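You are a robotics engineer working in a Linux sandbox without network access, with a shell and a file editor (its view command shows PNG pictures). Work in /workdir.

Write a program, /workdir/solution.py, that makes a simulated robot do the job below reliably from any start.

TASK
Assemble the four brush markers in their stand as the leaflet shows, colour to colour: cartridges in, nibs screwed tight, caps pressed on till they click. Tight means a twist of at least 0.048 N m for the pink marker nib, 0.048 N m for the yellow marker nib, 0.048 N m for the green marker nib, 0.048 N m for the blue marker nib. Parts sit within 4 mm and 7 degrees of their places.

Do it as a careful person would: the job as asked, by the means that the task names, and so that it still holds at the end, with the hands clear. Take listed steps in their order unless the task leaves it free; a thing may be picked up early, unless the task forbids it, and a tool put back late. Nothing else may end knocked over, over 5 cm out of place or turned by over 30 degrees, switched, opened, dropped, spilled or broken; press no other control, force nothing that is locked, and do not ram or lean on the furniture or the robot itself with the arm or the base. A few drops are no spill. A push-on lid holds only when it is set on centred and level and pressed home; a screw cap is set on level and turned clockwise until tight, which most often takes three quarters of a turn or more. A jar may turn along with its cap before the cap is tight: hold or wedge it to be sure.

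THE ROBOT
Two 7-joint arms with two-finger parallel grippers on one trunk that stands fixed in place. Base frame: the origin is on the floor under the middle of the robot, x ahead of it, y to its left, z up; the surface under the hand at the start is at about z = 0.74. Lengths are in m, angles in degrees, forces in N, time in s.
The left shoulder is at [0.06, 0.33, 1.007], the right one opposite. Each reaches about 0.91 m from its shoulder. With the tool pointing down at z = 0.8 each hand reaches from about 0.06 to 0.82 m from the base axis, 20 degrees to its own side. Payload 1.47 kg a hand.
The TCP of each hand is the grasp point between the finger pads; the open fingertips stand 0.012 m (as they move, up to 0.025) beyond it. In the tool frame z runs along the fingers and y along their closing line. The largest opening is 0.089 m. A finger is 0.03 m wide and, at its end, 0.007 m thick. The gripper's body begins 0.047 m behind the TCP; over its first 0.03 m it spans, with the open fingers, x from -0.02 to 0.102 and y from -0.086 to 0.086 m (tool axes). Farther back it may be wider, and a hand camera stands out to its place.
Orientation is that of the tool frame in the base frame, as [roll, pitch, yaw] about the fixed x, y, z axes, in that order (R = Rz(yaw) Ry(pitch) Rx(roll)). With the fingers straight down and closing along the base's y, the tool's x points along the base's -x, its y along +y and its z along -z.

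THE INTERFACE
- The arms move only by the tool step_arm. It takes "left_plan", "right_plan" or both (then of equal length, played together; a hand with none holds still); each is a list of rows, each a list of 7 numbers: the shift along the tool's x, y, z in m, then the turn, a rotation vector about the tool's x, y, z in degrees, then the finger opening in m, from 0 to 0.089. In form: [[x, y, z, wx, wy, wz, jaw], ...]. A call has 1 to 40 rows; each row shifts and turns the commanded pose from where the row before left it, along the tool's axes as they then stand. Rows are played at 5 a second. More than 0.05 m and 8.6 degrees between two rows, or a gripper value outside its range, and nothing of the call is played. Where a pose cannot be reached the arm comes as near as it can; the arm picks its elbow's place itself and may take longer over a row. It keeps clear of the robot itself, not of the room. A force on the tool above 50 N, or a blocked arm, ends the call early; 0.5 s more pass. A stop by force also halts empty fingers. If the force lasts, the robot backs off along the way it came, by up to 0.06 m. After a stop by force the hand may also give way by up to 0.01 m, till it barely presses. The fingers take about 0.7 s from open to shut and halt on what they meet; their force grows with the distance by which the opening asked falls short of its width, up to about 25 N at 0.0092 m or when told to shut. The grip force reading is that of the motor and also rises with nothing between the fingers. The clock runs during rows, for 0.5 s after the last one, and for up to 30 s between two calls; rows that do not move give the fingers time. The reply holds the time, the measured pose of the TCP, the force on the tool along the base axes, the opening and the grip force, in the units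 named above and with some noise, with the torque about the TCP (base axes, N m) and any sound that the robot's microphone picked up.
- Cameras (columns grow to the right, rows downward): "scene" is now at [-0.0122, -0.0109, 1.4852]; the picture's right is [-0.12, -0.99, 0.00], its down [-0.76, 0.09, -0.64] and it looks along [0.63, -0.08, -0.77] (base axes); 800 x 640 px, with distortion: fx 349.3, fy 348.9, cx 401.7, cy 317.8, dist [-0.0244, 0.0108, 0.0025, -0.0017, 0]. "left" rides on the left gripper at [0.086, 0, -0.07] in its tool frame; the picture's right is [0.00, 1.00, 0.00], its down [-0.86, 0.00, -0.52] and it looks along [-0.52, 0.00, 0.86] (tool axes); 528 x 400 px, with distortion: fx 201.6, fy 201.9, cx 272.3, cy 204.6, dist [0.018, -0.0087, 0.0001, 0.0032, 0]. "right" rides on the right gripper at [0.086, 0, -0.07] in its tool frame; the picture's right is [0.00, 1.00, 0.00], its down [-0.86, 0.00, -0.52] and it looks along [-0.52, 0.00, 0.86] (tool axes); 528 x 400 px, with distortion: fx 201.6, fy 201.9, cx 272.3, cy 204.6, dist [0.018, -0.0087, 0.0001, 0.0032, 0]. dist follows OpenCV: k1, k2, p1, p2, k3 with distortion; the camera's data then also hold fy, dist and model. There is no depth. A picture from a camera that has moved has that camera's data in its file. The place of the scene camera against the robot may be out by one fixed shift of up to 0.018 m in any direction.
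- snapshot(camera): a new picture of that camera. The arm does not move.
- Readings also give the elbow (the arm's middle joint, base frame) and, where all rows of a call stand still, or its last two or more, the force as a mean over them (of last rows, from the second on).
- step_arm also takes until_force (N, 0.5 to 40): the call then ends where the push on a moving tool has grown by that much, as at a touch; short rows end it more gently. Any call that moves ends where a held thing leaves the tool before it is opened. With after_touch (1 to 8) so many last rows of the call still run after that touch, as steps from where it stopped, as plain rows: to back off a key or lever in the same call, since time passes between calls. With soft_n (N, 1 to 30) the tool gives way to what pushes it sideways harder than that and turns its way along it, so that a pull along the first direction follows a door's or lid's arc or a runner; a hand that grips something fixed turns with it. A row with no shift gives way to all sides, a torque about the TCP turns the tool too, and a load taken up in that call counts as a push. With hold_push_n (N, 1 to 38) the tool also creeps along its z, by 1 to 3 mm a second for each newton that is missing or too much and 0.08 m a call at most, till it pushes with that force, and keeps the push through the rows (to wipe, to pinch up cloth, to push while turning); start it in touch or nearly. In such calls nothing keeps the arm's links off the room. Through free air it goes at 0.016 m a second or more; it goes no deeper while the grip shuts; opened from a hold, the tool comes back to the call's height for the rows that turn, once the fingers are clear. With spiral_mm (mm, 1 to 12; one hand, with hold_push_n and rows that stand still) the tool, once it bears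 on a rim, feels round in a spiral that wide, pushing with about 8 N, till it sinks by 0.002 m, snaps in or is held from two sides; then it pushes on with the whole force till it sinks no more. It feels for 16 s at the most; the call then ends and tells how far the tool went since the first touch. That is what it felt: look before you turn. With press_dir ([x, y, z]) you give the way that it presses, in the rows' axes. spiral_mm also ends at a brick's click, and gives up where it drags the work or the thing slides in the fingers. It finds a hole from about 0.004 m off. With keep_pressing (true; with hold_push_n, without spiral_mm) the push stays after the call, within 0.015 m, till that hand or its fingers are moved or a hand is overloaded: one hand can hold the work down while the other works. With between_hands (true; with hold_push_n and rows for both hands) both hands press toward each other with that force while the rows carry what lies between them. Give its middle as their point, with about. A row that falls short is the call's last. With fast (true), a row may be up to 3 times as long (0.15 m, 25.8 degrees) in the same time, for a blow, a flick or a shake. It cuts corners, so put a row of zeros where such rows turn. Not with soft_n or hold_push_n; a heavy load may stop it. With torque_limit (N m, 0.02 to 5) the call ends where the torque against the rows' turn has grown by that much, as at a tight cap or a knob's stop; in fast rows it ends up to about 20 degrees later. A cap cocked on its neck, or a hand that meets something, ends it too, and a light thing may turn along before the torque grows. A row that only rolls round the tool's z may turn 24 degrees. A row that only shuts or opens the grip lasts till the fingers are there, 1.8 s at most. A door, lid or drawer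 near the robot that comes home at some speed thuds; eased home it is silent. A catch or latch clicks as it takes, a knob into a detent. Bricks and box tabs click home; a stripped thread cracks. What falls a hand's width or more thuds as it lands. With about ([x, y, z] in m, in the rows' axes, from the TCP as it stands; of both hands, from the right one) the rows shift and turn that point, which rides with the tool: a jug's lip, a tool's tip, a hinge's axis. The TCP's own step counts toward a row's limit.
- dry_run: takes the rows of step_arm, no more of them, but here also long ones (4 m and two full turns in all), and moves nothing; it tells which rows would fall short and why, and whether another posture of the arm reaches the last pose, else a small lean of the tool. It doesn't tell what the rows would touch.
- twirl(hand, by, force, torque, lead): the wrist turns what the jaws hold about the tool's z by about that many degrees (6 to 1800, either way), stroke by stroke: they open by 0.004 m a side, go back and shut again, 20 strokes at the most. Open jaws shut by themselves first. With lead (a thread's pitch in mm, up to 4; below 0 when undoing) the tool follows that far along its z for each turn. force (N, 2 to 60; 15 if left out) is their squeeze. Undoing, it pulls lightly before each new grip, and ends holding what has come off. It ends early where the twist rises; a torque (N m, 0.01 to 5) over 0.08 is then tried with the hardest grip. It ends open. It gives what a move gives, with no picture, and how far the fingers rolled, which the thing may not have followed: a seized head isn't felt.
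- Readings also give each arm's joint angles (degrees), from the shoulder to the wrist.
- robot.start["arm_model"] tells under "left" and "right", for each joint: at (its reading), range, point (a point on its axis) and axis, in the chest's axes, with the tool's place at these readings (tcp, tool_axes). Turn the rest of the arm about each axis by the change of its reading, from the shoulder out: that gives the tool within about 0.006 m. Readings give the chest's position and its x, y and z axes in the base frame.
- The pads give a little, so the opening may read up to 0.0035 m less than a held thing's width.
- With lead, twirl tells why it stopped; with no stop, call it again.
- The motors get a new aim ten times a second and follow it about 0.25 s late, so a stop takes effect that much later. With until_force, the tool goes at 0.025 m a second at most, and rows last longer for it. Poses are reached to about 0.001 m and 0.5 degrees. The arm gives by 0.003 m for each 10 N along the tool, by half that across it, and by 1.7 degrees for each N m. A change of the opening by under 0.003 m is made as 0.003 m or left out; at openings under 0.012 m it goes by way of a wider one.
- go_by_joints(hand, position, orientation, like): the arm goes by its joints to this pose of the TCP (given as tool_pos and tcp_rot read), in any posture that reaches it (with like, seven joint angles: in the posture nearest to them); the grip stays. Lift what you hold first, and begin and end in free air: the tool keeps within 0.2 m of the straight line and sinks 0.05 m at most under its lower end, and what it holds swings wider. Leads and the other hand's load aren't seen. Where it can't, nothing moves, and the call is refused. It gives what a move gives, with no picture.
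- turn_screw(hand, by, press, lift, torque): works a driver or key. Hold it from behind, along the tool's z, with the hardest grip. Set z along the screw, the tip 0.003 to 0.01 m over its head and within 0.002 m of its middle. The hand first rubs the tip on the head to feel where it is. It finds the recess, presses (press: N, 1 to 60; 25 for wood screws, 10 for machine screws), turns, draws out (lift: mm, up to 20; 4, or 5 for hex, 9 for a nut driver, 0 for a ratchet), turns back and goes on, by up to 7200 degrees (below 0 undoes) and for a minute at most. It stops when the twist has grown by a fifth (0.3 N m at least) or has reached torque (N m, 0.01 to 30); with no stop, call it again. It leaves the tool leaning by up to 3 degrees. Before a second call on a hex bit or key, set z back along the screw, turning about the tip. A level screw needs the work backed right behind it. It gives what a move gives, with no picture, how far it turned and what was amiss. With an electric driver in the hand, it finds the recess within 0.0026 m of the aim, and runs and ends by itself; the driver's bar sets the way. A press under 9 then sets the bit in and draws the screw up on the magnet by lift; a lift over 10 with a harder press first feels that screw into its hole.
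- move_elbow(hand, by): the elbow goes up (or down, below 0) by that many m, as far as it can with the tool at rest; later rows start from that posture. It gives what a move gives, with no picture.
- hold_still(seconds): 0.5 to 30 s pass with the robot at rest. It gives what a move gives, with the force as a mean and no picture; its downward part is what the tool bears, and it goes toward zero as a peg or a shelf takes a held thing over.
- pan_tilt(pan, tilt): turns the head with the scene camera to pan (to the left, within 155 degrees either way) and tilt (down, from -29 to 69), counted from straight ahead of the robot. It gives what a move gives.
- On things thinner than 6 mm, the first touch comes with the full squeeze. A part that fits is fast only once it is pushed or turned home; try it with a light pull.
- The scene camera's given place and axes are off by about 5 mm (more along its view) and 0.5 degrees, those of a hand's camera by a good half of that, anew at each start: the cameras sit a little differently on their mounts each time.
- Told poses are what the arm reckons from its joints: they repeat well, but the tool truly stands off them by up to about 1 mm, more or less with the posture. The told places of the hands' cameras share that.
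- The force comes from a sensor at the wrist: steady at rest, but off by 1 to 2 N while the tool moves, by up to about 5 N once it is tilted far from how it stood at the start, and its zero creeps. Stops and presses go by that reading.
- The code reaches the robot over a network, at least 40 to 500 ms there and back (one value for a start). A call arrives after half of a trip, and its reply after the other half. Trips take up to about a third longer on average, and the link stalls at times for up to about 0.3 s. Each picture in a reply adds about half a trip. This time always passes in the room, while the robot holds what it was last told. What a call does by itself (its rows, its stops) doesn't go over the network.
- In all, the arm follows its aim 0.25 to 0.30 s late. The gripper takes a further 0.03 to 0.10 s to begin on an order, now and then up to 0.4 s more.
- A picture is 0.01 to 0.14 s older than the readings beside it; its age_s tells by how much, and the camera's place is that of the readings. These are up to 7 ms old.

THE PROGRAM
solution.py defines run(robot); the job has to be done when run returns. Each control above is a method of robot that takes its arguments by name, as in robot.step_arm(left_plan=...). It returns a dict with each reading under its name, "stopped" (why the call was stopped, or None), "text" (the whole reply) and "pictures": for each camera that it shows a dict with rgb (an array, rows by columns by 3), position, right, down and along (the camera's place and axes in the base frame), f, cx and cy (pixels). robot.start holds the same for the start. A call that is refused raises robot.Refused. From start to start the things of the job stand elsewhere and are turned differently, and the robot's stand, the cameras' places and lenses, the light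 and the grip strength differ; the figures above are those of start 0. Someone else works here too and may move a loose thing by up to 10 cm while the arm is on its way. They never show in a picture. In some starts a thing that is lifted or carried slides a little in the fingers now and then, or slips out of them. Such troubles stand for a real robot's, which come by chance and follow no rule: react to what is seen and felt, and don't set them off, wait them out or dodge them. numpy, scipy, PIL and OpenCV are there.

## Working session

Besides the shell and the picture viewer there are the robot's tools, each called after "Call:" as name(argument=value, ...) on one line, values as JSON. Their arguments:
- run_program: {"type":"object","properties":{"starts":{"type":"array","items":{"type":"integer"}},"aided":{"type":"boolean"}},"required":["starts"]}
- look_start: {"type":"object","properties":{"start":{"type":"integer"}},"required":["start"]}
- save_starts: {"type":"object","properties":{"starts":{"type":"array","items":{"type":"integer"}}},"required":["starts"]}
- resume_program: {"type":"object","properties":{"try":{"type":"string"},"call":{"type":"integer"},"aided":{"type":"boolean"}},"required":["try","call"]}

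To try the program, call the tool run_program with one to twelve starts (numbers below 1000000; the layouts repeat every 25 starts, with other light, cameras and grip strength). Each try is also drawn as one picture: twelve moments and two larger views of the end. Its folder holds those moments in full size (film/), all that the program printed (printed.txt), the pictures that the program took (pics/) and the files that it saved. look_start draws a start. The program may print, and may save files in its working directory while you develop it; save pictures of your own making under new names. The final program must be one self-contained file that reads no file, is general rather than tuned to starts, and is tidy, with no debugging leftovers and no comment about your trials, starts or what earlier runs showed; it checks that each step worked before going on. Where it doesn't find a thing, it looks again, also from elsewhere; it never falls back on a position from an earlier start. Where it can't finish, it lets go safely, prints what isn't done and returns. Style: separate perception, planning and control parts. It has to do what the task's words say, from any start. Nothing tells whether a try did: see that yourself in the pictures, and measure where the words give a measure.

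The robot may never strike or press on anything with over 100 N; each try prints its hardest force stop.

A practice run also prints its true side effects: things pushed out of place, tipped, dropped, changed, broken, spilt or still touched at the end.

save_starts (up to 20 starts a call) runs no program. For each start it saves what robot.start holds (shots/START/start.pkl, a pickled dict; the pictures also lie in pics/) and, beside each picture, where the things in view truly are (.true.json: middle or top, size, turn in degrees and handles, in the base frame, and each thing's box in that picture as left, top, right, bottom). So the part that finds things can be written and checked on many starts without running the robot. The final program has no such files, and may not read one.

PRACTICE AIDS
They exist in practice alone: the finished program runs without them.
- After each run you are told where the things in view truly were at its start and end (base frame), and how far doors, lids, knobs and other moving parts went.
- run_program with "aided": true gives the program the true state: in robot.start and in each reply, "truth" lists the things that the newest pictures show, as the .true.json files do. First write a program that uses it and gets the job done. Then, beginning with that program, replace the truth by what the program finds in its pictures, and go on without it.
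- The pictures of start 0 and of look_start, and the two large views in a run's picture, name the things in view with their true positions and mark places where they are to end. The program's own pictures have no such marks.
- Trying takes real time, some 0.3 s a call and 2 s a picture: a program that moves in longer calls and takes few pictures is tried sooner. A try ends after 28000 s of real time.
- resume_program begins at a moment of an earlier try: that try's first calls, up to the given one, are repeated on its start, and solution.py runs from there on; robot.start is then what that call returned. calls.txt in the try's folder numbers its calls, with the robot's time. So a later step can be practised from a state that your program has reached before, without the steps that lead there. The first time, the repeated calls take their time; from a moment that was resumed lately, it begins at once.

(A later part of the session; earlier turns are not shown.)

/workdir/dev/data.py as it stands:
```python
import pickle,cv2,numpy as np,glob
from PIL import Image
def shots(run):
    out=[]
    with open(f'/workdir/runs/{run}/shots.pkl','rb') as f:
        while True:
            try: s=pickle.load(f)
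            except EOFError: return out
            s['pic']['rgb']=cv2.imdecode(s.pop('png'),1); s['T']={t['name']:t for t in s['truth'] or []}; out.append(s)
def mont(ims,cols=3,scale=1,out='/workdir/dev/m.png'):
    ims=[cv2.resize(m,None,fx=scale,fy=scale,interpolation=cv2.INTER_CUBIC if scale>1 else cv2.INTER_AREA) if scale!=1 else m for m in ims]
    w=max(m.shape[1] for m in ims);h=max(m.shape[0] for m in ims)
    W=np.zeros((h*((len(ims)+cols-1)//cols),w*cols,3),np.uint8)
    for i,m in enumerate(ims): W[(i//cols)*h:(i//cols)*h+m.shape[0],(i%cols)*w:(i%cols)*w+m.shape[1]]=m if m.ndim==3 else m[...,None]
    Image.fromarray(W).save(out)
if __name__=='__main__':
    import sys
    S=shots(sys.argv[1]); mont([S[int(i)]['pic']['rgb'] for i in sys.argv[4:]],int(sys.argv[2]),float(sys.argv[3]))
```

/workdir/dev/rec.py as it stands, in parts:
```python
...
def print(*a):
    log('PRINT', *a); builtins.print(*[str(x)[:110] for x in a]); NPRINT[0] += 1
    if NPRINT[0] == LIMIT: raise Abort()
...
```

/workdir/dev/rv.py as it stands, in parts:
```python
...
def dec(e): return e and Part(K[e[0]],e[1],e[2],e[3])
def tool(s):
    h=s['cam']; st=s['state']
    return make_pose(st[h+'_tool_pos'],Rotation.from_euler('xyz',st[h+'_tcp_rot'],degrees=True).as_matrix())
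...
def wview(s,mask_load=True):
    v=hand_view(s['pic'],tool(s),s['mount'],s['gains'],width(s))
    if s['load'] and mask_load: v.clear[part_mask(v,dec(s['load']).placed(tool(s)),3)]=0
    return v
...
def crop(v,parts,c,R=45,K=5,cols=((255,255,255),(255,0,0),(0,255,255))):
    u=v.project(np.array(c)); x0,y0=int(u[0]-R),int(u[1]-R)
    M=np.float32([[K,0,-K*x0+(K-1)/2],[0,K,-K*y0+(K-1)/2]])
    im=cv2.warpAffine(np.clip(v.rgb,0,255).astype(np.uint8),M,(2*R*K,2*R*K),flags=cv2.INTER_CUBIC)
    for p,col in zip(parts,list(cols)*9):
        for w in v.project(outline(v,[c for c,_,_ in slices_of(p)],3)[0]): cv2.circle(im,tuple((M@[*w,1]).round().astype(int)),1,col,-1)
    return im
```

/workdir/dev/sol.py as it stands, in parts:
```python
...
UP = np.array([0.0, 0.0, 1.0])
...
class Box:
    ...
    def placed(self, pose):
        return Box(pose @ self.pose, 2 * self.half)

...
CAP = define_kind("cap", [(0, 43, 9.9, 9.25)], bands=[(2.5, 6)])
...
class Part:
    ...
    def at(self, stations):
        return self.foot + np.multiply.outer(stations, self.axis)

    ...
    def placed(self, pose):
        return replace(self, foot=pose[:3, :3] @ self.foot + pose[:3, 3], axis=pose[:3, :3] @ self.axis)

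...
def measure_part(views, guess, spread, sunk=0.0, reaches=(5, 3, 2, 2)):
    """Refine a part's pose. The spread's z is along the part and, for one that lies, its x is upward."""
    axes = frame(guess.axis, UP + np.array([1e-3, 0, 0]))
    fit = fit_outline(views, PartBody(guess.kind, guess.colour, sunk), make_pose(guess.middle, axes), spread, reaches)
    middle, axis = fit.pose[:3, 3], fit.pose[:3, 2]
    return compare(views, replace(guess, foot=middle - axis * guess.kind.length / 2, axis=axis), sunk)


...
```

Call:
run_program(starts=[200,201,202,203,204,207,208,209,210,212,214,216])

```text
start 200: the program ran to its end; ended at 1610 s after 1158 calls; force stops 0; side effects: none; picture: runs/025_start200/film.png
truly, at the start (base frame, m): marker stand middle [0.522, -0.08, 0.759], turned -96.0 degrees; pink marker barrel middle [0.608, 0.285, 0.785], turned -90.0 degrees; pink ink cartridge middle [0.493, 0.225, 0.775], turned -90.0 degrees; yellow marker barrel middle [0.608, 0.165, 0.785], turned -90.0 degrees; yellow ink cartridge middle [0.493, 0.285, 0.775], turned -90.0 degrees; green marker barrel middle [0.608, 0.345, 0.785], turned -90.0 degrees; green ink cartridge middle [0.493, 0.165, 0.775], turned -90.0 degrees; blue marker barrel middle [0.608, 0.225, 0.785], turned -90.0 degrees; blue ink cartridge middle [0.493, 0.345, 0.775], turned -90.0 degrees; pink marker nib middle [0.64, -0.439, 0.759], turned 115.0 degrees; pink marker cap middle [0.54, -0.454, 0.759], turned 120.0 degrees; yellow marker nib middle [0.688, -0.333, 0.759], turned 179.0 degrees; yellow marker cap middle [0.667, -0.275, 0.759], turned -84.0 degrees; green marker nib middle [0.468, -0.378, 0.759], turned -82.0 degrees; green marker cap middle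 [0.565, -0.346, 0.759], turned -170.0 degrees; blue marker nib middle [0.566, -0.28, 0.759], turned -29.0 degrees
truly, at the end (base frame, m): marker stand middle [0.522, -0.08, 0.759], turned -96.0 degrees; pink marker barrel middle [0.54, 0.015, 0.793], turned -124.0 degrees; yellow marker barrel middle [0.533, -0.049, 0.793], turned -121.0 degrees; green marker barrel middle [0.526, -0.112, 0.793], turned -130.0 degrees; blue marker barrel middle [0.52, -0.176, 0.793], turned -130.0 degrees; pink marker nib middle [0.54, 0.015, 0.858], turned 172.0 degrees; pink marker cap middle [0.54, 0.015, 0.876], turned 149.0 degrees; yellow marker nib middle [0.533, -0.049, 0.858], turned 160.0 degrees; yellow marker cap middle [0.533, -0.049, 0.876], turned 150.0 degrees; green marker nib middle [0.526, -0.112, 0.858], turned 150.0 degrees; green marker cap middle [0.526, -0.112, 0.877], turned -83.0 degrees; blue marker nib middle [0.52, -0.176, 0.858], turned -79.0 degrees; blue marker cap middle [0.477, -0.437, 0.759], turned -5.0 degrees; nib board middle [0.553, -0.365, 0.748], turned -90.0 degrees; barrel board middle [0.553, 0.255, 0.75], turned -90.0 degrees
Looking again, as the green cap does not go in.
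Setback at 'cap set on', green: no free way for the right arm.
Setback at 'cap set on', blue: no free way for the right arm.
Setback at 'cap set on', blue: no free way for the right arm.
Setback at 'cap set on', blue: no free way for the right arm.
Setback at 'cap set on', blue: no free way for the right arm.
Setback at 'cap set on', blue: no free way for the right arm.
While clearing the hands: no free way for the right arm.
Not done: pink: cap pressed home; yellow: cap pressed home; green: cap set on; green: cap pressed home; blue:

start 201: the program ran to its end; ended at 1685 s after 1175 calls; force stops 0; side effects: none; picture: runs/025_start201/film.png
truly, at the start (base frame, m): marker stand middle [0.693, -0.017, 0.759], turned -99.0 degrees; pink marker barrel middle [0.758, 0.335, 0.785], turned -90.0 degrees; pink ink cartridge middle [0.643, 0.275, 0.775], turned -90.0 degrees; yellow marker barrel middle [0.758, 0.215, 0.785], turned -90.0 degrees; yellow ink cartridge middle [0.643, 0.335, 0.775], turned -90.0 degrees; green marker barrel middle [0.758, 0.395, 0.785], turned -90.0 degrees; green ink cartridge middle [0.643, 0.215, 0.775], turned -90.0 degrees; blue marker barrel middle [0.758, 0.275, 0.785], turned -90.0 degrees; blue ink cartridge middle [0.643, 0.395, 0.775], turned -90.0 degrees; pink marker nib middle [0.643, -0.283, 0.759], turned -44.0 degrees; pink marker cap middle [0.756, -0.368, 0.77], turned -96.0 degrees; yellow marker nib middle [0.62, -0.441, 0.759], turned -32.0 degrees; yellow marker cap middle [0.755, -0.274, 0.759], turned 72.0 degrees; green marker nib middle [0.701, -0.32, 0.759], turned 36.0 degrees; green marker cap middle [0.697, -0.389, 0.759], turned 87.0 degrees; blue marker nib middle [0.615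, -0.325, 0.759], turned 81.0 degrees
truly, at the end (base frame, m): marker stand middle [0.693, -0.017, 0.759], turned -99.0 degrees; pink marker barrel middle [0.715, 0.076, 0.793], turned -125.0 degrees; yellow marker barrel middle [0.706, 0.014, 0.793], turned -134.0 degrees; green marker barrel middle [0.696, -0.05, 0.793], turned -124.0 degrees; blue marker barrel middle [0.686, -0.113, 0.793], turned -109.0 degrees; pink marker nib middle [0.715, 0.076, 0.858], turned 160.0 degrees; pink marker cap middle [0.715, 0.076, 0.876], turned -81.0 degrees; yellow marker nib middle [0.706, 0.014, 0.858], turned 167.0 degrees; yellow marker cap middle [0.706, 0.014, 0.876], turned -146.0 degrees; green marker nib middle [0.696, -0.05, 0.858], turned 123.0 degrees; green marker cap middle [0.696, -0.05, 0.876], turned -154.0 degrees; blue marker nib middle [0.686, -0.113, 0.858], turned -25.0 degrees; blue marker cap middle [0.686, -0.113, 0.876], turned 144.0 degrees
All four markers are assembled.

start 202: the program ran to its end; ended at 1642 s after 1117 calls; force stops 0; side effects: none; picture: runs/025_start202/film.png
truly, at the start (base frame, m): marker stand middle [0.554, -0.057, 0.759], turned -88.0 degrees; pink marker barrel middle [0.608, 0.285, 0.785], turned -90.0 degrees; pink ink cartridge middle [0.493, 0.225, 0.775], turned -90.0 degrees; yellow marker barrel middle [0.608, 0.165, 0.785], turned -90.0 degrees; yellow ink cartridge middle [0.493, 0.285, 0.775], turned -90.0 degrees; green marker barrel middle [0.608, 0.345, 0.785], turned -90.0 degrees; green ink cartridge middle [0.493, 0.165, 0.775], turned -90.0 degrees; blue marker barrel middle [0.608, 0.225, 0.785], turned -90.0 degrees; blue ink cartridge middle [0.493,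 0.345, 0.775], turned -90.0 degrees; pink marker nib middle [0.437, -0.457, 0.759], turned 49.0 degrees; pink marker cap middle [0.533, -0.431, 0.759], turned 59.0 degrees; yellow marker nib middle [0.649, -0.359, 0.759], turned -157.0 degrees; yellow marker cap middle [0.484, -0.473, 0.759], turned 174.0 degrees; green marker nib middle [0.605, -0.384, 0.759], turned -154.0 degrees; green marker cap middle [0.518, -0.296, 0.759], turned 45.0 degrees; blue marker nib middle [0.49, -0.432, 0.759], turned -137.0 degrees
truly, at the end (base frame, m): marker stand middle [0.554, -0.057, 0.759], turned -88.0 degrees; pink marker barrel middle [0.56, 0.039, 0.793], turned -124.0 degrees; yellow marker barrel middle [0.561, -0.025, 0.793], turned -120.0 degrees; green marker barrel middle [0.563, -0.089, 0.793], turned -162.0 degrees; blue marker barrel middle [0.565, -0.153, 0.793], turned -166.0 degrees; pink marker nib middle [0.56, 0.039, 0.858], turned -171.0 degrees; pink marker cap middle [0.56, 0.039, 0.876], turned -175.0 degrees; yellow marker nib middle [0.561, -0.025, 0.858], turned -165.0 degrees; yellow marker cap middle [0.561, -0.025, 0.876], turned 171.0 degrees; green marker nib middle [0.563, -0.089, 0.858], turned -93.0 degrees; green marker cap middle [0.563, -0.089, 0.876], turned -59.0 degrees; blue marker nib middle [0.565, -0.153, 0.858], turned -61.0 degrees; blue marker cap middle [0.565, -0.153, 0.876], turned -68.0 degrees; nib board middle [0.536, -0.35, 0.748], turned -88.0 degrees; barrel board middle [0.553, 0.255, 0.75], turned -90.0 degrees
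All four markers are assembled.

start 203: the program ran to its end; ended at 1962 s after 1092 calls; force stops 0; side effects: none; picture: runs/025_start203/film.png
truly, at the start (base frame, m): marker stand middle [0.618, -0.055, 0.759], turned -90.0 degrees; pink marker barrel middle [0.658, 0.285, 0.785], turned -90.0 degrees; pink ink cartridge middle [0.543, 0.225, 0.775], turned -90.0 degrees; yellow marker barrel middle [0.658, 0.165, 0.785], turned -90.0 degrees; yellow ink cartridge middle [0.543, 0.285, 0.775], turned -90.0 degrees; green marker barrel middle [0.658, 0.345, 0.785], turned -90.0 degrees; green ink cartridge middle [0.543, 0.165, 0.775], turned -90.0 degrees; blue marker barrel middle [0.658, 0.225, 0.785], turned -90.0 degrees; blue ink cartridge middle [0.543, 0.345, 0.775], turned -90.0 degrees; pink marker nib middle [0.737, -0.457, 0.759], turned 138.0 degrees; pink marker cap middle [0.725, -0.377, 0.759], turned 91.0 degrees; yellow marker nib middle [0.615, -0.339, 0.759], turned 170.0 degrees; yellow marker cap middle [0.543, -0.309, 0.759], turned -108.0 degrees; green marker nib middle [0.636, -0.283, 0.759], turned -114.0 degrees; green marker cap middle [0.525, -0.452, 0.759], turned -13.0 degrees; blue marker nib middle [0.663, -0.471, 0.759], turned 23.0 degrees
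truly, at the end (base frame, m): marker stand middle [0.618, -0.055, 0.759], turned -90.0 degrees; pink marker barrel middle [0.626, 0.041, 0.793], turned -124.0 degrees; yellow marker barrel middle [0.626, -0.023, 0.793], turned -110.0 degrees; green marker barrel middle [0.626, -0.087, 0.793], turned -76.0 degrees; blue marker barrel middle [0.626, -0.151, 0.793], turned -150.0 degrees; pink marker nib middle [0.626, 0.041, 0.858], turned 147.0 degrees; pink marker cap middle [0.626, 0.041, 0.876], turned 161.0 degrees; yellow marker nib middle [0.626, -0.023, 0.858], turned 171.0 degrees; yellow marker cap middle [0.626, -0.023, 0.876], turned -1.0 degrees; green marker nib middle [0.626, -0.087, 0.858], turned 162.0 degrees; green marker cap middle [0.626, -0.087, 0.876], turned -54.0 degrees; blue marker nib middle [0.626, -0.151, 0.858], turned 135.0 degrees; blue marker cap middle [0.626, -0.151, 0.876], turned 142.0 degrees; nib board middle [0.616, -0.36, 0.748], turned -90.0 degrees
All four markers are assembled.

start 204: the program ran to its end; ended at 1522 s after 1120 calls; force stops 0; side effects: none; picture: runs/025_start204/film.png
truly, at the start (base frame, m): marker stand middle [0.6, 0.019, 0.759], turned -92.0 degrees; pink marker barrel middle [0.658, 0.385, 0.785], turned -90.0 degrees; pink ink cartridge middle [0.543, 0.325, 0.775], turned -90.0 degrees; yellow marker barrel middle [0.658, 0.265, 0.785], turned -90.0 degrees; yellow ink cartridge middle [0.543, 0.385, 0.775], turned -90.0 degrees; green marker barrel middle [0.658, 0.445, 0.785], turned -90.0 degrees; green ink cartridge middle [0.543, 0.265, 0.775], turned -90.0 degrees; blue marker barrel middle [0.658, 0.325, 0.785], turned -90.0 degrees; blue ink cartridge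 middle [0.543, 0.445, 0.775], turned -90.0 degrees; pink marker nib middle [0.715, -0.236, 0.759], turned 123.0 degrees; pink marker cap middle [0.573, -0.233, 0.759], turned 159.0 degrees; yellow marker nib middle [0.588, -0.356, 0.759], turned 120.0 degrees; yellow marker cap middle [0.496, -0.366, 0.759], turned 167.0 degrees; green marker nib middle [0.711, -0.364, 0.759], turned 27.0 degrees; green marker cap middle [0.608, -0.277, 0.759], turned -67.0 degrees; blue marker nib middle [0.499, -0.23, 0.759], turned -83.0 degrees
truly, at the end (base frame, m): marker stand middle [0.6, 0.019, 0.759], turned -92.0 degrees; pink marker barrel middle [0.611, 0.115, 0.793], turned -125.0 degrees; yellow marker barrel middle [0.609, 0.051, 0.793], turned -120.0 degrees; green marker barrel middle [0.607, -0.013, 0.793], turned -123.0 degrees; blue marker barrel middle [0.605, -0.077, 0.793], turned -123.0 degrees; pink marker nib middle [0.611, 0.115, 0.858], turned -176.0 degrees; pink marker cap middle [0.611, 0.115, 0.876], turned -162.0 degrees; yellow marker nib middle [0.609, 0.051, 0.858], turned 150.0 degrees; yellow marker cap middle [0.609, 0.051, 0.876], turned 167.0 degrees; green marker nib middle [0.607, -0.013, 0.858], turned 141.0 degrees; green marker cap middle [0.607, -0.013, 0.876], turned 131.0 degrees; blue marker nib middle [0.605, -0.077, 0.858], turned -93.0 degrees; blue marker cap middle [0.605, -0.077, 0.876], turned 31.0 degrees; barrel board middle [0.603, 0.355, 0.75], turned -90.0 degrees
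Setback at 'nib set on', yellow: the yellow nib is no longer where it was.
All four markers are assembled.

start 207: the program ran to its end; ended at 1721 s after 1107 calls; force stops 0; side effects: none; picture: runs/025_start207/film.png
truly, at the start (base frame, m): marker stand middle [0.582, -0.122, 0.759], turned -81.0 degrees; pink marker barrel middle [0.658, 0.235, 0.785], turned -90.0 degrees; pink ink cartridge middle [0.543, 0.175, 0.775], turned -90.0 degrees; yellow marker barrel middle [0.658, 0.115, 0.785], turned -90.0 degrees; yellow ink cartridge middle [0.543, 0.235, 0.775], turned -90.0 degrees; green marker barrel middle [0.658, 0.295, 0.785], turned -90.0 degrees; green ink cartridge middle [0.543, 0.115, 0.775], turned -90.0 degrees; blue marker barrel middle [0.658, 0.175, 0.785], turned -90.0 degrees; blue ink cartridge middle [0.543, 0.295, 0.775], turned -90.0 degrees; pink marker nib middle [0.652, -0.478, 0.759], turned 149.0 degrees; pink marker cap middle [0.55, -0.417, 0.759], turned -148.0 degrees; yellow marker nib middle [0.652, -0.367, 0.759], turned 78.0 degrees; yellow marker cap middle [0.656, -0.551, 0.759], turned -130.0 degrees; green marker nib middle [0.59, -0.49, 0.759], turned 106.0 degrees; green marker cap middle [0.641, -0.436, 0.759], turned -119.0 degrees; blue marker nib middle [0.532, -0.359, 0.759], turned -149.0 degrees
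truly, at the end (base frame, m): marker stand middle [0.582, -0.122, 0.759], turned -81.0 degrees; pink marker barrel middle [0.575, -0.026, 0.793], turned -129.0 degrees; yellow marker barrel middle [0.585, -0.089, 0.793], turned -118.0 degrees; green marker barrel middle [0.595, -0.153, 0.793], turned -66.0 degrees; blue marker barrel middle [0.605, -0.216, 0.793], turned -144.0 degrees; pink marker nib middle [0.575, -0.026, 0.858], turned 141.0 degrees; pink marker cap middle [0.575, -0.026, 0.876], turned 159.0 degrees; yellow marker nib middle [0.585, -0.089, 0.858], turned 101.0 degrees; yellow marker cap middle [0.585, -0.089, 0.876], turned 103.0 degrees; green marker nib middle [0.595, -0.153, 0.858], turned 178.0 degrees; green marker cap middle [0.595, -0.153, 0.876], turned 158.0 degrees; blue marker nib middle [0.605, -0.216, 0.858], turned -111.0 degrees; blue marker cap middle [0.605, -0.216, 0.876], turned -93.0 degrees; nib board middle [0.582, -0.423, 0.748], turned -94.0 degrees
All four markers are assembled.

start 208: the program ran to its end; ended at 1643 s after 1168 calls; force stops 0; side effects: none; picture: runs/025_start208/film.png
truly, at the start (base frame, m): marker stand middle [0.69, 0.078, 0.759], turned -100.0 degrees; pink marker barrel middle [0.758, 0.435, 0.785], turned -90.0 degrees; pink ink cartridge middle [0.643, 0.375, 0.775], turned -90.0 degrees; yellow marker barrel middle [0.758, 0.315, 0.785], turned -90.0 degrees; yellow ink cartridge middle [0.643, 0.435, 0.775], turned -90.0 degrees; green marker barrel middle [0.758, 0.495, 0.785], turned -90.0 degrees; green ink cartridge middle [0.643, 0.315, 0.775], turned -90.0 degrees; blue marker barrel middle [0.758, 0.375, 0.785], turned -90.0 degrees; blue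 ink cartridge middle [0.643, 0.495, 0.775], turned -90.0 degrees; pink marker nib middle [0.808, -0.146, 0.759], turned 89.0 degrees; pink marker cap middle [0.599, -0.134, 0.759], turned 67.0 degrees; yellow marker nib middle [0.804, -0.324, 0.759], turned 165.0 degrees; yellow marker cap middle [0.731, -0.285, 0.759], turned 87.0 degrees; green marker nib middle [0.613, -0.28, 0.759], turned 100.0 degrees; green marker cap middle [0.603, -0.333, 0.759], turned 16.0 degrees; blue marker nib middle [0.671, -0.339, 0.759], turned 45.0 degrees
truly, at the end (base frame, m): marker stand middle [0.69, 0.078, 0.759], turned -100.0 degrees; pink marker barrel middle [0.715, 0.171, 0.793], turned -115.0 degrees; yellow marker barrel middle [0.703, 0.108, 0.793], turned -112.0 degrees; green marker barrel middle [0.692, 0.044, 0.793], turned -125.0 degrees; blue marker barrel middle [0.68, -0.018, 0.793], turned -124.0 degrees; pink marker nib middle [0.715, 0.171, 0.858], turned -165.0 degrees; pink marker cap middle [0.715, 0.171, 0.876], turned -169.0 degrees; yellow marker nib middle [0.703, 0.108, 0.858], turned 179.0 degrees; yellow marker cap middle [0.703, 0.108, 0.876], turned 153.0 degrees; green marker nib middle [0.692, 0.044, 0.858], turned -88.0 degrees; green marker cap middle [0.692, 0.044, 0.876], turned -90.0 degrees; blue marker nib middle [0.68, -0.018, 0.858], turned -111.0 degrees; blue marker cap middle [0.68, -0.018, 0.876], turned 139.0 degrees
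Setback at 'cap set on', yellow: the fingers met something beside the yellow cap.
Setback at 'cap set on', blue: the fingers met something beside the blue cap.
All four markers are assembled.

start 209: the program ran to its end; ended at 1642 s after 1091 calls; force stops 0; side effects: none; picture: runs/025_start209/film.png
truly, at the start (base frame, m): marker stand middle [0.518, 0.045, 0.759], turned -90.0 degrees; pink marker barrel middle [0.558, 0.385, 0.785], turned -90.0 degrees; pink ink cartridge middle [0.443, 0.325, 0.775], turned -90.0 degrees; yellow marker barrel middle [0.558, 0.265, 0.785], turned -90.0 degrees; yellow ink cartridge middle [0.443, 0.385, 0.775], turned -90.0 degrees; green marker barrel middle [0.558, 0.445, 0.785], turned -90.0 degrees; green ink cartridge middle [0.443, 0.265, 0.775], turned -90.0 degrees; blue marker barrel middle [0.558, 0.325, 0.785], turned -90.0 degrees; blue ink cartridge middle [0.443, 0.445, 0.775], turned -90.0 degrees; pink marker nib middle [0.635, -0.215, 0.759], turned 80.0 degrees; pink marker cap middle [0.531, -0.348, 0.759], turned -168.0 degrees; yellow marker nib middle [0.46, -0.39, 0.759], turned -140.0 degrees; yellow marker cap middle [0.626, -0.273, 0.759], turned -155.0 degrees; green marker nib middle [0.523, -0.386, 0.759], turned 172.0 degrees; green marker cap middle [0.566, -0.307, 0.759], turned 167.0 degrees; blue marker nib middle [0.552, -0.207, 0.759], turned 42.0 degrees
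truly, at the end (base frame, m): marker stand middle [0.518, 0.045, 0.759], turned -90.0 degrees; pink marker barrel middle [0.526, 0.141, 0.793], turned -122.0 degrees; yellow marker barrel middle [0.526, 0.077, 0.793], turned -113.0 degrees; green marker barrel middle [0.526, 0.013, 0.793], turned -135.0 degrees; blue marker barrel middle [0.526, -0.051, 0.793], turned 178.0 degrees; pink marker nib middle [0.526, 0.141, 0.858], turned -161.0 degrees; pink marker cap middle [0.526, 0.141, 0.876], turned -151.0 degrees; yellow marker nib middle [0.526, 0.077, 0.858], turned 172.0 degrees; yellow marker cap middle [0.526, 0.077, 0.876], turned 169.0 degrees; green marker nib middle [0.526, 0.013, 0.858], turned 161.0 degrees; green marker cap middle [0.526, 0.013, 0.876], turned -117.0 degrees; blue marker nib middle [0.526, -0.051, 0.858], turned -70.0 degrees; blue marker cap middle [0.526, -0.051, 0.876], turned -79.0 degrees; barrel board middle [0.503, 0.355, 0.75], turned -90.0 degrees; nib board middle [0.515, -0.258, 0.748], turned -90.0 degrees
All four markers are assembled.

start 210: the program ran to its end; ended at 1562 s after 1113 calls; force stops 0; side effects: none; picture: runs/025_start210/film.png
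truly, at the start (base frame, m): marker stand middle [0.638, -0.064, 0.759], turned -98.0 degrees; pink marker barrel middle [0.708, 0.285, 0.785], turned -90.0 degrees; pink ink cartridge middle [0.593, 0.225, 0.775], turned -90.0 degrees; yellow marker barrel middle [0.708, 0.165, 0.785], turned -90.0 degrees; yellow ink cartridge middle [0.593, 0.285, 0.775], turned -90.0 degrees; green marker barrel middle [0.708, 0.345, 0.785], turned -90.0 degrees; green ink cartridge middle [0.593, 0.165, 0.775], turned -90.0 degrees; blue marker barrel middle [0.708, 0.225, 0.785], turned -90.0 degrees; blue ink cartridge middle [0.593, 0.345, 0.775], turned -90.0 degrees; pink marker nib middle [0.651, -0.355, 0.759], turned 16.0 degrees; pink marker cap middle [0.788, -0.49, 0.759], turned 121.0 degrees; yellow marker nib middle [0.544, -0.341, 0.759], turned -5.0 degrees; yellow marker cap middle [0.617, -0.535, 0.75], turned -71.0 degrees; green marker nib middle [0.789, -0.329, 0.759], turned 33.0 degrees; green marker cap middle [0.621, -0.297, 0.759], turned 123.0 degrees; blue marker nib middle [0.559, -0.437, 0.759], turned -175.0 degrees
truly, at the end (base frame, m): marker stand middle [0.638, -0.064, 0.759], turned -98.0 degrees; pink marker barrel middle [0.66, 0.03, 0.793], turned -124.0 degrees; yellow marker barrel middle [0.65, -0.033, 0.793], turned -123.0 degrees; green marker barrel middle [0.641, -0.096, 0.793], turned -139.0 degrees; blue marker barrel middle [0.631, -0.16, 0.793], turned -135.0 degrees; pink marker nib middle [0.66, 0.03, 0.858], turned -151.0 degrees; pink marker cap middle [0.66, 0.03, 0.876], turned 174.0 degrees; yellow marker nib middle [0.65, -0.033, 0.858], turned 135.0 degrees; yellow marker cap middle [0.65, -0.033, 0.876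], turned 164.0 degrees; green marker nib middle [0.641, -0.096, 0.858], turned 107.0 degrees; green marker cap middle [0.641, -0.096, 0.876], turned -110.0 degrees; blue marker nib middle [0.631, -0.16, 0.858], turned -100.0 degrees; blue marker cap middle [0.631, -0.16, 0.876], turned 100.0 degrees
All four markers are assembled.

start 212: the program ran to its end; ended at 1749 s after 1088 calls; force stops 0; side effects: none; picture: runs/025_start212/film.png
truly, at the start (base frame, m): marker stand middle [0.631, -0.016, 0.759], turned -103.0 degrees; pink marker barrel middle [0.708, 0.335, 0.785], turned -90.0 degrees; pink ink cartridge middle [0.593, 0.275, 0.775], turned -90.0 degrees; yellow marker barrel middle [0.708, 0.215, 0.785], turned -90.0 degrees; yellow ink cartridge middle [0.593, 0.335, 0.775], turned -90.0 degrees; green marker barrel middle [0.708, 0.395, 0.785], turned -90.0 degrees; green ink cartridge middle [0.593, 0.215, 0.775], turned -90.0 degrees; blue marker barrel middle [0.708, 0.275, 0.785], turned -90.0 degrees; blue ink cartridge middle [0.593, 0.395, 0.775], turned -90.0 degrees; pink marker nib middle [0.724, -0.285, 0.759], turned 114.0 degrees; pink marker cap middle [0.732, -0.331, 0.759], turned 97.0 degrees; yellow marker nib middle [0.587, -0.244, 0.778], turned -94.0 degrees; yellow marker cap middle [0.655, -0.439, 0.759], turned -67.0 degrees; green marker nib middle [0.668, -0.383, 0.759], turned -11.0 degrees; green marker cap middle [0.623, -0.282, 0.759], turned 89.0 degrees; blue marker nib middle [0.742, -0.432, 0.759], turned 164.0 degrees
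truly, at the end (base frame, m): marker stand middle [0.631, -0.016, 0.759], turned -103.0 degrees; pink marker barrel middle [0.66, 0.077, 0.793], turned -114.0 degrees; yellow marker barrel middle [0.646, 0.014, 0.793], turned -115.0 degrees; green marker barrel middle [0.632, -0.048, 0.793], turned -138.0 degrees; blue marker barrel middle [0.618, -0.111, 0.793], turned -127.0 degrees; pink marker nib middle [0.66, 0.077, 0.858], turned 174.0 degrees; pink marker cap middle [0.66, 0.077, 0.876], turned 149.0 degrees; yellow marker nib middle [0.646, 0.014, 0.858], turned -145.0 degrees; yellow marker cap middle [0.646, 0.014, 0.876], turned 149.0 degrees; green marker nib middle [0.632, -0.048, 0.858], turned 104.0 degrees; green marker cap middle [0.632, -0.048, 0.876], turned 139.0 degrees; blue marker nib middle [0.618, -0.111, 0.858], turned -145.0 degrees; blue marker cap middle [0.618, -0.111, 0.876], turned -89.0 degrees
All four markers are assembled.

start 214: the program ran to its end; ended at 1761 s after 1224 calls; force stops 0; side effects: none; picture: runs/025_start214/film.png
truly, at the start (base frame, m): marker stand middle [0.554, 0.031, 0.759], turned -94.0 degrees; pink marker barrel middle [0.608, 0.385, 0.785], turned -90.0 degrees; pink ink cartridge middle [0.493, 0.325, 0.775], turned -90.0 degrees; yellow marker barrel middle [0.608, 0.265, 0.785], turned -90.0 degrees; yellow ink cartridge middle [0.493, 0.385, 0.775], turned -90.0 degrees; green marker barrel middle [0.608, 0.445, 0.785], turned -90.0 degrees; green ink cartridge middle [0.493, 0.265, 0.775], turned -90.0 degrees; blue marker barrel middle [0.608, 0.325, 0.785], turned -90.0 degrees; blue ink cartridge middle [0.493, 0.445, 0.775], turned -90.0 degrees; pink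 marker nib middle [0.567, -0.295, 0.759], turned -143.0 degrees; pink marker cap middle [0.458, -0.344, 0.759], turned 126.0 degrees; yellow marker nib middle [0.575, -0.199, 0.759], turned -109.0 degrees; yellow marker cap middle [0.459, -0.284, 0.759], turned 140.0 degrees; green marker nib middle [0.681, -0.218, 0.759], turned -30.0 degrees; green marker cap middle [0.693, -0.318, 0.759], turned -36.0 degrees; blue marker nib middle [0.612, -0.276, 0.759], turned 72.0 degrees
truly, at the end (base frame, m): marker stand middle [0.554, 0.031, 0.759], turned -94.0 degrees; pink marker barrel middle [0.568, 0.126, 0.793], turned -128.0 degrees; yellow marker barrel middle [0.564, 0.063, 0.793], turned -106.0 degrees; green marker barrel middle [0.56, -0.002, 0.793], turned -114.0 degrees; blue marker barrel middle [0.556, -0.066, 0.793], turned -128.0 degrees; pink marker nib middle [0.568, 0.126, 0.858], turned 159.0 degrees; pink marker cap middle [0.568, 0.126, 0.876], turned -179.0 degrees; yellow marker nib middle [0.564, 0.063, 0.858], turned 162.0 degrees; yellow marker cap middle [0.564, 0.063, 0.876], turned 170.0 degrees; green marker nib middle [0.56, -0.002, 0.858], turned 170.0 degrees; green marker cap middle [0.56, -0.002, 0.876], turned -92.0 degrees; blue marker nib middle [0.556, -0.066, 0.858], turned -91.0 degrees; blue marker cap middle [0.556, -0.066, 0.876], turned -90.0 degrees; barrel board middle [0.553, 0.355, 0.75], turned -90.0 degrees; nib board middle [0.566, -0.271, 0.748], turned -91.0 degrees
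All four markers are assembled.

start 216: the program ran to its end; ended at 2122 s after 1311 calls; force stops 0; side effects: none; picture: runs/025_start216/film.png
truly, at the start (base frame, m): marker stand middle [0.547, -0.114, 0.759], turned -90.0 degrees; pink marker barrel middle [0.608, 0.235, 0.785], turned -90.0 degrees; pink ink cartridge middle [0.493, 0.175, 0.775], turned -90.0 degrees; yellow marker barrel middle [0.608, 0.115, 0.785], turned -90.0 degrees; yellow ink cartridge middle [0.493, 0.235, 0.775], turned -90.0 degrees; green marker barrel middle [0.608, 0.295, 0.785], turned -90.0 degrees; green ink cartridge middle [0.493, 0.115, 0.775], turned -90.0 degrees; blue marker barrel middle [0.608, 0.175, 0.785], turned -90.0 degrees; blue ink cartridge middle [0.493, 0.295, 0.775], turned -90.0 degrees; pink marker nib middle [0.651, -0.423, 0.759], turned 149.0 degrees; pink marker cap middle [0.542, -0.432, 0.759], turned 26.0 degrees; yellow marker nib middle [0.527, -0.391, 0.759], turned -99.0 degrees; yellow marker cap middle [0.667, -0.469, 0.759], turned 81.0 degrees; green marker nib middle [0.65, -0.53, 0.759], turned -96.0 degrees; green marker cap middle [0.483, -0.512, 0.759], turned 118.0 degrees; blue marker nib middle [0.54, -0.521, 0.759], turned 35.0 degrees
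truly, at the end (base frame, m): marker stand middle [0.547, -0.114, 0.759], turned -90.0 degrees; pink marker barrel middle [0.554, -0.018, 0.793], turned -124.0 degrees; yellow marker barrel middle [0.555, -0.082, 0.793], turned -146.0 degrees; green marker barrel middle [0.555, -0.146, 0.793], turned -146.0 degrees; blue marker barrel middle [0.555, -0.21, 0.793], turned -154.0 degrees; pink marker nib middle [0.554, -0.018, 0.858], turned -69.0 degrees; pink marker cap middle [0.554, -0.018, 0.876], turned 151.0 degrees; yellow marker nib middle [0.555, -0.082, 0.858], turned 159.0 degrees; yellow marker cap middle [0.528, -0.104, 0.788], turned -50.0 degrees; green marker nib middle [0.555, -0.146, 0.858], turned -79.0 degrees; green marker cap middle [0.555, -0.146, 0.876], turned -114.0 degrees; blue marker nib middle [0.555, -0.21, 0.858], turned -100.0 degrees; blue marker cap middle [0.555, -0.21, 0.876], turned -111.0 degrees; nib board middle [0.553, -0.413, 0.748], turned -86.0 degrees
Setback at 'cap set on', yellow: the yellow cap slipped out of the fingers.
Looking again, as the yellow cap does not go in.
Setback at 'cap set on', yellow: no free way for the right arm.
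Setback at 'cap set on', yellow: no free way for the right arm.
Setback at 'cap set on', yellow: no free way for the right arm.
Setback at 'cap set on', yellow: no free way for the right arm.
Setback at 'cap set on', yellow: no free way for the right arm.
While clearing the hands: no free way for the right arm.
Not done: pink: cap pressed home; yellow: cap set on; yellow: cap pressed home; green: cap pressed home; blue:
```

```bash
cd /workdir && f=runs/025_start200/log.txt; n=$(grep -n "PRINT" $f | head -1 | cut -d: -f1); k=$(grep -n "= fetching" $f | awk -F: -v n=$n '$1<n' | tail -1); echo $k | cut -c1-200; m=$(grep -n "= measure_aim" $f | awk -F: -v n=$n '$1<n' | tail -1 | cut -d: -f1); sed -n "$m,$((m+14))p" $f | sed 's/ T \[.*\] w/ w/; s/  */ /g' | cut -c1-150; echo ...; sed -n "$((n-3)),$((n+22))p" $f | sed 's/ T \[.*\] w/ w/; s/  */ /g' | cut -c1-170
```

```text
1172:= fetching <reach cost 2.8 tilt 6 xaz 6 jaw 34 q [-44 40 48 109 -37 56 17] th 82 contact 25 foot [-32. 0. 23.]> 2.8s
= measure_aim [ 526.7 -112.7 862.1] 0.0s
 #1022 1464.5 st r n4 [ 530. -131.5 954.3] q [ -64 59 74 116 31 58 -116] F [0.7, 4.0, 3.9] w 0.0197 
 #1023 1466.2 st r n5f [ 529.7 -130.5 930.4] q [ -63 61 71 116 30 57 -118] F [0.8, 3.8, 3.7] w 0.0197 
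 #1024 1467.2 st r n2f [ 530.2 -130.7 924.4] q [ -62 61 70 116 30 57 -119] F [1.1, 4.3, 3.9] w 0.0197 
 #1025 1468.9 st r n5f [ 529.5 -131.5 902.6] q [ -61 63 68 116 29 56 -120] F [1.0, 4.4, 4.1] w 0.0197 
 #1026 1469.7 st r n1f [ 529.8 -130.6 898.9] q [ -61 63 68 115 29 56 -120] F [0.3, 4.6, 3.6] w 0.0197 
 #1027 1470.8 st r n4f [ 529.9 -130.2 896. ] q [ -60 64 68 115 28 56 -121] F [0.5, 4.5, 4.8] w 0.0197 stopped in row 3 (right hand): TOUCH;e row's 
 #1028 1472.1 st r n8f [ 530. -130.6 895.9] q [ -60 64 68 115 28 56 -121] F [0.4, 4.2, 5.3] w 0.0197 stopped in row 3 (right hand): TOUCH;e row's 
 #1029 1472.9 st r n1 [ 529.8 -130.6 897.8] q [ -61 64 68 115 28 56 -121] F [0.7, 4.1, 3.7] w 0.0197 
 #1030 1473.8 st r n1f [ 530. -129.5 899. ] q [ -61 64 68 115 28 56 -121] F [0.5, 4.1, 3.8] w 0.0197 
 #1031 1474.6 st r n1f [ 530. -129.5 897. ] q [ -60 63 68 115 28 56 -120] F [0.5, 4.0, 3.8] w 0.0197 
 #1032 1475.7 st r n4f [ 529.3 -129.5 895.8] q [ -60 64 68 115 28 56 -121] F [0.6, 4.2, 4.4] w 0.0197 stopped in row 3 (right hand): TOUCH;e row's 
 #1033 1477.0 st r n8f [ 529.7 -129.3 895.7] q [ -60 64 68 115 28 56 -120] F [0.6, 4.2, 5.1] w 0.0197 stopped in row 3 (right hand): TOUCH;e row's 
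 #1034 1477.8 st r n1 [ 529.4 -130. 897.7] q [ -61 64 68 115 28 56 -121] F [0.7, 4.3, 3.7] w 0.0197 
 #1035 1478.6 st r n1f [ 529.5 -132.2 898.8] q [ -61 64 68 115 28 56 -120] F [0.8, 4.5, 3.8] w 0.0197 
...
 #1147 1590.8 st r n4f [ 532.2 -129.8 895.1] q [ -60 65 68 115 27 56 -119] F [0.2, 4.7, 4.7] w 0.0197 stopped in row 2 (right hand): TOUCH;e row's 
 #1148 1592.1 st r n8f [ 532.3 -129.6 895.1] q [ -60 65 68 115 27 56 -120] F [0.5, 4.6, 5.2] w 0.0197 stopped in row 3 (right hand): TOUCH;e row's 
 #1149 1592.9 st r n1 [ 532.5 -130.5 896.9] q [ -61 65 68 115 27 56 -120] F [0.2, 3.9, 3.6] w 0.0197 
PRINT Looking again, as the green cap does not go in.
 #1150 1594.0 st r n2 [ 532.3 -130.8 930.4] q [ -63 62 72 115 28 57 -117] F [0.3, 4.4, 3.6] w 0.0197 
> survey 
PRINT Setback at 'cap set on', green: no free way for the right arm.
> withdraw 
> lay_down right
PRINT Setback at 'cap set on', blue: no free way for the right arm.
> withdraw 
> lay_down right
PRINT Setback at 'cap set on', blue: no free way for the right arm.
> withdraw 
> lay_down right
PRINT Setback at 'cap set on', blue: no free way for the right arm.
> withdraw 
> lay_down right
PRINT Setback at 'cap set on', blue: no free way for the right arm.
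> withdraw 
> lay_down right
PRINT Setback at 'cap set on', blue: no free way for the right arm.
> withdraw 
> lay_down right
PRINT While clearing the hands: no free way for the right arm.
 #1151 1600.8 st r n31f [ 533.2 -130.8 895.5] q [ -61 65 68 114 27 56 -120] F [0.1, 4.2, 5.3] w 0.0197 stopped in row 9 (right hand): TOUCH;e row's 
```

```bash
cd /workdir && f=runs/025_start216/log.txt; n=$(grep -n "PRINT" $f | sed -n 2p | cut -d: -f1); k=$(grep -n "= fetching" $f | awk -F: -v n=$n '$1<n' | tail -1); echo $k | cut -c1-200; m=$(grep -n "= measure_aim" $f | awk -F: -v n=$n '$1<n' | tail -1 | cut -d: -f1); sed -n "$m,$((m+14))p" $f | sed 's/ T \[.*\] w/ w/; s/  */ /g' | cut -c1-150; echo ...; sed -n "$((n-3)),$((n+18))p" $f | sed 's/ T \[.*\] w/ w/; s/  */ /g' | cut -c1-170
```

```text
1359:= fetching <reach cost 1.8 tilt 10 xaz 105 jaw 34 q [ 68 16 -44 138 38 35 -112] th 10 contact 27 foot [-4. 0. 39.]> 1.1s
= measure_aim [554.8 -82.6 861.9] 0.0s
 #1178 1946.0 st r n2 [554.3 -86.2 957.9] q [ 70 19 -53 104 27 62 -73] F [1.0, 0.2, 0.2] w 0.0192 
 #1179 1947.8 st r n5f [554.7 -83.6 934.1] q [ 69 21 -52 106 29 59 -75] F [0.7, 0.7, 0.6] w 0.0192 
 #1180 1949.0 st r n2f [553.2 -85.7 927.2] q [ 71 21 -54 108 30 58 -76] F [0.7, 0.8, 0.1] w 0.0192 
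 #1181 1950.5 st r n5f [554.4 -85.6 925.6] q [ 71 21 -53 108 31 58 -76] F [0.6, 0.5, 1.3] w 0.0192 stopped in row 3 (right hand): TOUCH;e row's 
 #1182 1952.1 st r n10f [554.1 -85.6 925.6] q [ 71 21 -53 107 30 58 -76] F [0.8, 0.7, 1.6] w 0.0192 stopped in row 4 (right hand): TOUCH;e row's 
 #1183 1953.2 st r n1 [553.9 -84.6 928. ] q [ 70 22 -53 106 30 59 -76] F [0.5, 0.5, 0.4] w 0.0192 
 #1184 1954.4 st r n1f [554.9 -84.6 927.5] q [ 70 21 -53 107 31 58 -76] F [1.0, 0.3, -0.2] w 0.0192 
 #1185 1955.4 st r n1f [555. -83.5 927.6] q [ 71 22 -53 107 30 58 -75] F [0.8, 0.4, 0.2] w 0.0192 
 #1186 1957.0 st r n9f [555.1 -83.2 925.8] q [ 70 22 -52 107 30 58 -75] F [0.6, 0.6, 1.4] w 0.0192 stopped in row 3 (right hand): TOUCH;e row's 
 #1187 1958.5 st r n22f [554.2 -84.2 925.7] q [ 70 21 -52 107 30 58 -75] F [0.7, 0.4, 1.0] w 0.0192 stopped in row 4 (right hand): TOUCH;e row's 
 #1188 1959.6 st r n1 [554.8 -83.3 927.7] q [ 70 22 -52 106 30 59 -76] F [0.5, 0.6, -0.3] w 0.0192 
 #1189 1960.7 st r n1f [553.3 -85.7 928.4] q [ 70 21 -52 107 30 58 -76] F [1.2, -0.2, -0.1] w 0.0192 
 #1190 1961.9 st r n1f [555.2 -87.6 926.9] q [ 69 21 -52 107 30 58 -75] F [1.0, 0.9, 0.0] w 0.0192 
 #1191 1963.4 st r n9f [554.6 -87.1 925.8] q [ 69 21 -52 107 30 58 -75] F [1.5, 0.5, 1.4] w 0.0192 stopped in row 3 (right hand): TOUCH;e row's 
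...
 #1301 2103.6 st r n9f [558.2 -85.7 925.5] q [ 57 18 -37 107 23 56 -71] F [1.0, 0.3, 0.9] w 0.0192 stopped in row 3 (right hand): TOUCH;e row's 
 #1302 2105.2 st r n21f [557.4 -85.6 925.8] q [ 57 18 -37 107 23 56 -71] F [1.0, 0.8, 1.3] w 0.0192 stopped in row 4 (right hand): TOUCH;e row's 
 #1303 2106.3 st r n1 [557.6 -86.5 927.5] q [ 57 18 -37 107 23 56 -71] F [0.9, -0.3, -0.4] w 0.0192 
PRINT Looking again, as the yellow cap does not go in.
 #1304 2107.3 st r n1 [556.8 -86.3 930.4] q [ 57 17 -37 107 22 56 -71] F [0.8, 0.2, -0.4] w 0.0192 
> survey 
PRINT Setback at 'cap set on', yellow: no free way for the right arm.
> withdraw 
> lay_down right
PRINT Setback at 'cap set on', yellow: no free way for the right arm.
> withdraw 
> lay_down right
PRINT Setback at 'cap set on', yellow: no free way for the right arm.
> withdraw 
> lay_down right
PRINT Setback at 'cap set on', yellow: no free way for the right arm.
> withdraw 
> lay_down right
PRINT Setback at 'cap set on', yellow: no free way for the right arm.
> withdraw 
> lay_down right
PRINT While clearing the hands: no free way for the right arm.
```

```bash
cd /workdir && f=runs/025_start216/log.txt; n=$(grep -n "PRINT" $f | head -1 | cut -d: -f1); sed -n "$((n-45)),1385p" $f | grep -v "^  #" | sed 's/  */ /g' | cut -c1-260 | tail -32; sed -n "$((n-6)),$((n))p" $f | sed 's/ T \[.*\] w/ w/; s/  */ /g' | cut -c1-170
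```

```text
> add_part cap set on blue
> look_for cap blue [ 576. -366.5 761.5] 0
 shot 106 right look_for
 shot 107 right look_for
= note_parts [<blue cap [ 583.2 -363.2 759.1] tilt 89.5 az -170 >] 0.3s
= fetching <reach cost 2.8 tilt 15 xaz -170 jaw 34 q [ 24 22 -25 132 42 17 133] th 74 contact 22 foot [-35. 0. 29.]> 2.1s
> pick right <blue cap [ 583.2 -363.2 759.1] tilt 89.5 az -170 >
 shot 108 right pick
= measure_again <blue cap [ 585.1 -363.8 759.1] tilt 89.5 az -171 > 0.0s
> take_aim right cap set on
 shot 109 right take_aim
 shot 110 right take_aim
= measure_aim [ 555.3 -210.5 862.1] 0.0s
> press right blue 2 [10, 14]
> add_part cap set on yellow
> look_for cap yellow [ 541.1 -146.3 790.5] 0
 shot 111 right look_for
 shot 112 right look_for
= note_parts [] 0.9s
> look_for cap yellow [ 442.6 -145.7 752.5] False 0
 shot 113 right look_for
 shot 114 right look_for
= note_parts [<yellow cap [ 439.1 -140.8 761.5] tilt 0.0 az -168 >] 1.1s
 shot 115 right look_for
 shot 116 right look_for
= note_parts [<yellow cap [ 439.3 -141.4 761.5] tilt 0.1 az 138 >] 0.7s
= fetching <reach cost 1.8 tilt 10 xaz 105 jaw 34 q [ 68 16 -44 138 38 35 -112] th 10 contact 27 foot [-4. 0. 39.]> 1.1s
> pick right <yellow cap [ 439.3 -141.4 761.5] tilt 0.1 az 138 >
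 shot 117 right pick
= measure_again <yellow cap [ 440.3 -141.9 761.5] tilt 0.1 az 136 > 0.0s
> take_aim right cap set on
 shot 118 right take_aim
 #1007 1683.5 go r n0 [ 617.9 -174.9 986.9] q [ 83 27 -50 127 75 -30 -3] F [0.6, 0.2, 0.6] w 0.0192 dq 1 
 #1008 1686.4 st r n10 [536. -77.8 957.1] q [ 91 49 -40 115 99 -53 -26] F [1.1, 0.4, 1.1] w 0.0192 
 #1009 1688.3 st r n4 [476.8 18.2 958.7] q [ 91 53 -31 95 112 -65 -42] F [1.2, 0.5, 1.9] w 0.0192 
 #1010 1689.6 st r n2 [477.1 17.7 958.5] q [ 91 53 -31 95 112 -65 -42] F [0.8, 0.5, 1.2] w 0.0192 
 shot 97 right take_aim
 #1012 1692.1 st r n5 [ 429.9 -112.6 957.5] q [106 38 -39 135 101 -60 -16] F [1.0, 1.0, 1.3] w 0.0 stopped in row 5 (right hand): the held thing left the tool; the comman
PRINT Setback at 'cap set on', yellow: the yellow cap slipped out of the fingers.
```

```bash
cd /workdir/dev && cat > v1.py <<'EOF'
from rv import *
S=shots('025_start216')
p=Part(CAP,'yellow',np.array([.4393,-.1414,.740]),UP)
ims=[crop(wview(S[i]),[],p.middle,R=40,K=4) for i in (113,114,115,116,117)]
s=S[118]; ims.append(crop(wview(s,False),[],dec(s['load']).placed(tool(s)).middle,R=80,K=2))
mont(ims,3)
for idx in ((113,114),(115,116)):
    V=[wview(S[i]) for i in idx]
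    for q in (p,replace(p,foot=p.at(CAP.length),axis=-UP)):
        r=measure_part(V,q,[6,6,1,.3,.3,1]); print(idx,r.part.axis,r.part.middle*1000,r.gain,r.quality)
EOF
python3 v1.py
```

```text
(113, 114) [-0. -0.  1.] [ 439.1  -140.81  760.83] 882.7266119686997 0.8118736699647394
(113, 114) [ 0.  0. -1.] [ 438.84 -140.73  759.75] 796.9054845528276 0.7915626798164498
(115, 116) [-0.  0.  1.] [ 439.66 -141.57  762.09] 1046.8933559617574 0.9954834179485599
(115, 116) [ 0. -0. -1.] [ 439.27 -141.22  761.89] 993.293373268609 0.9914418982551254
```

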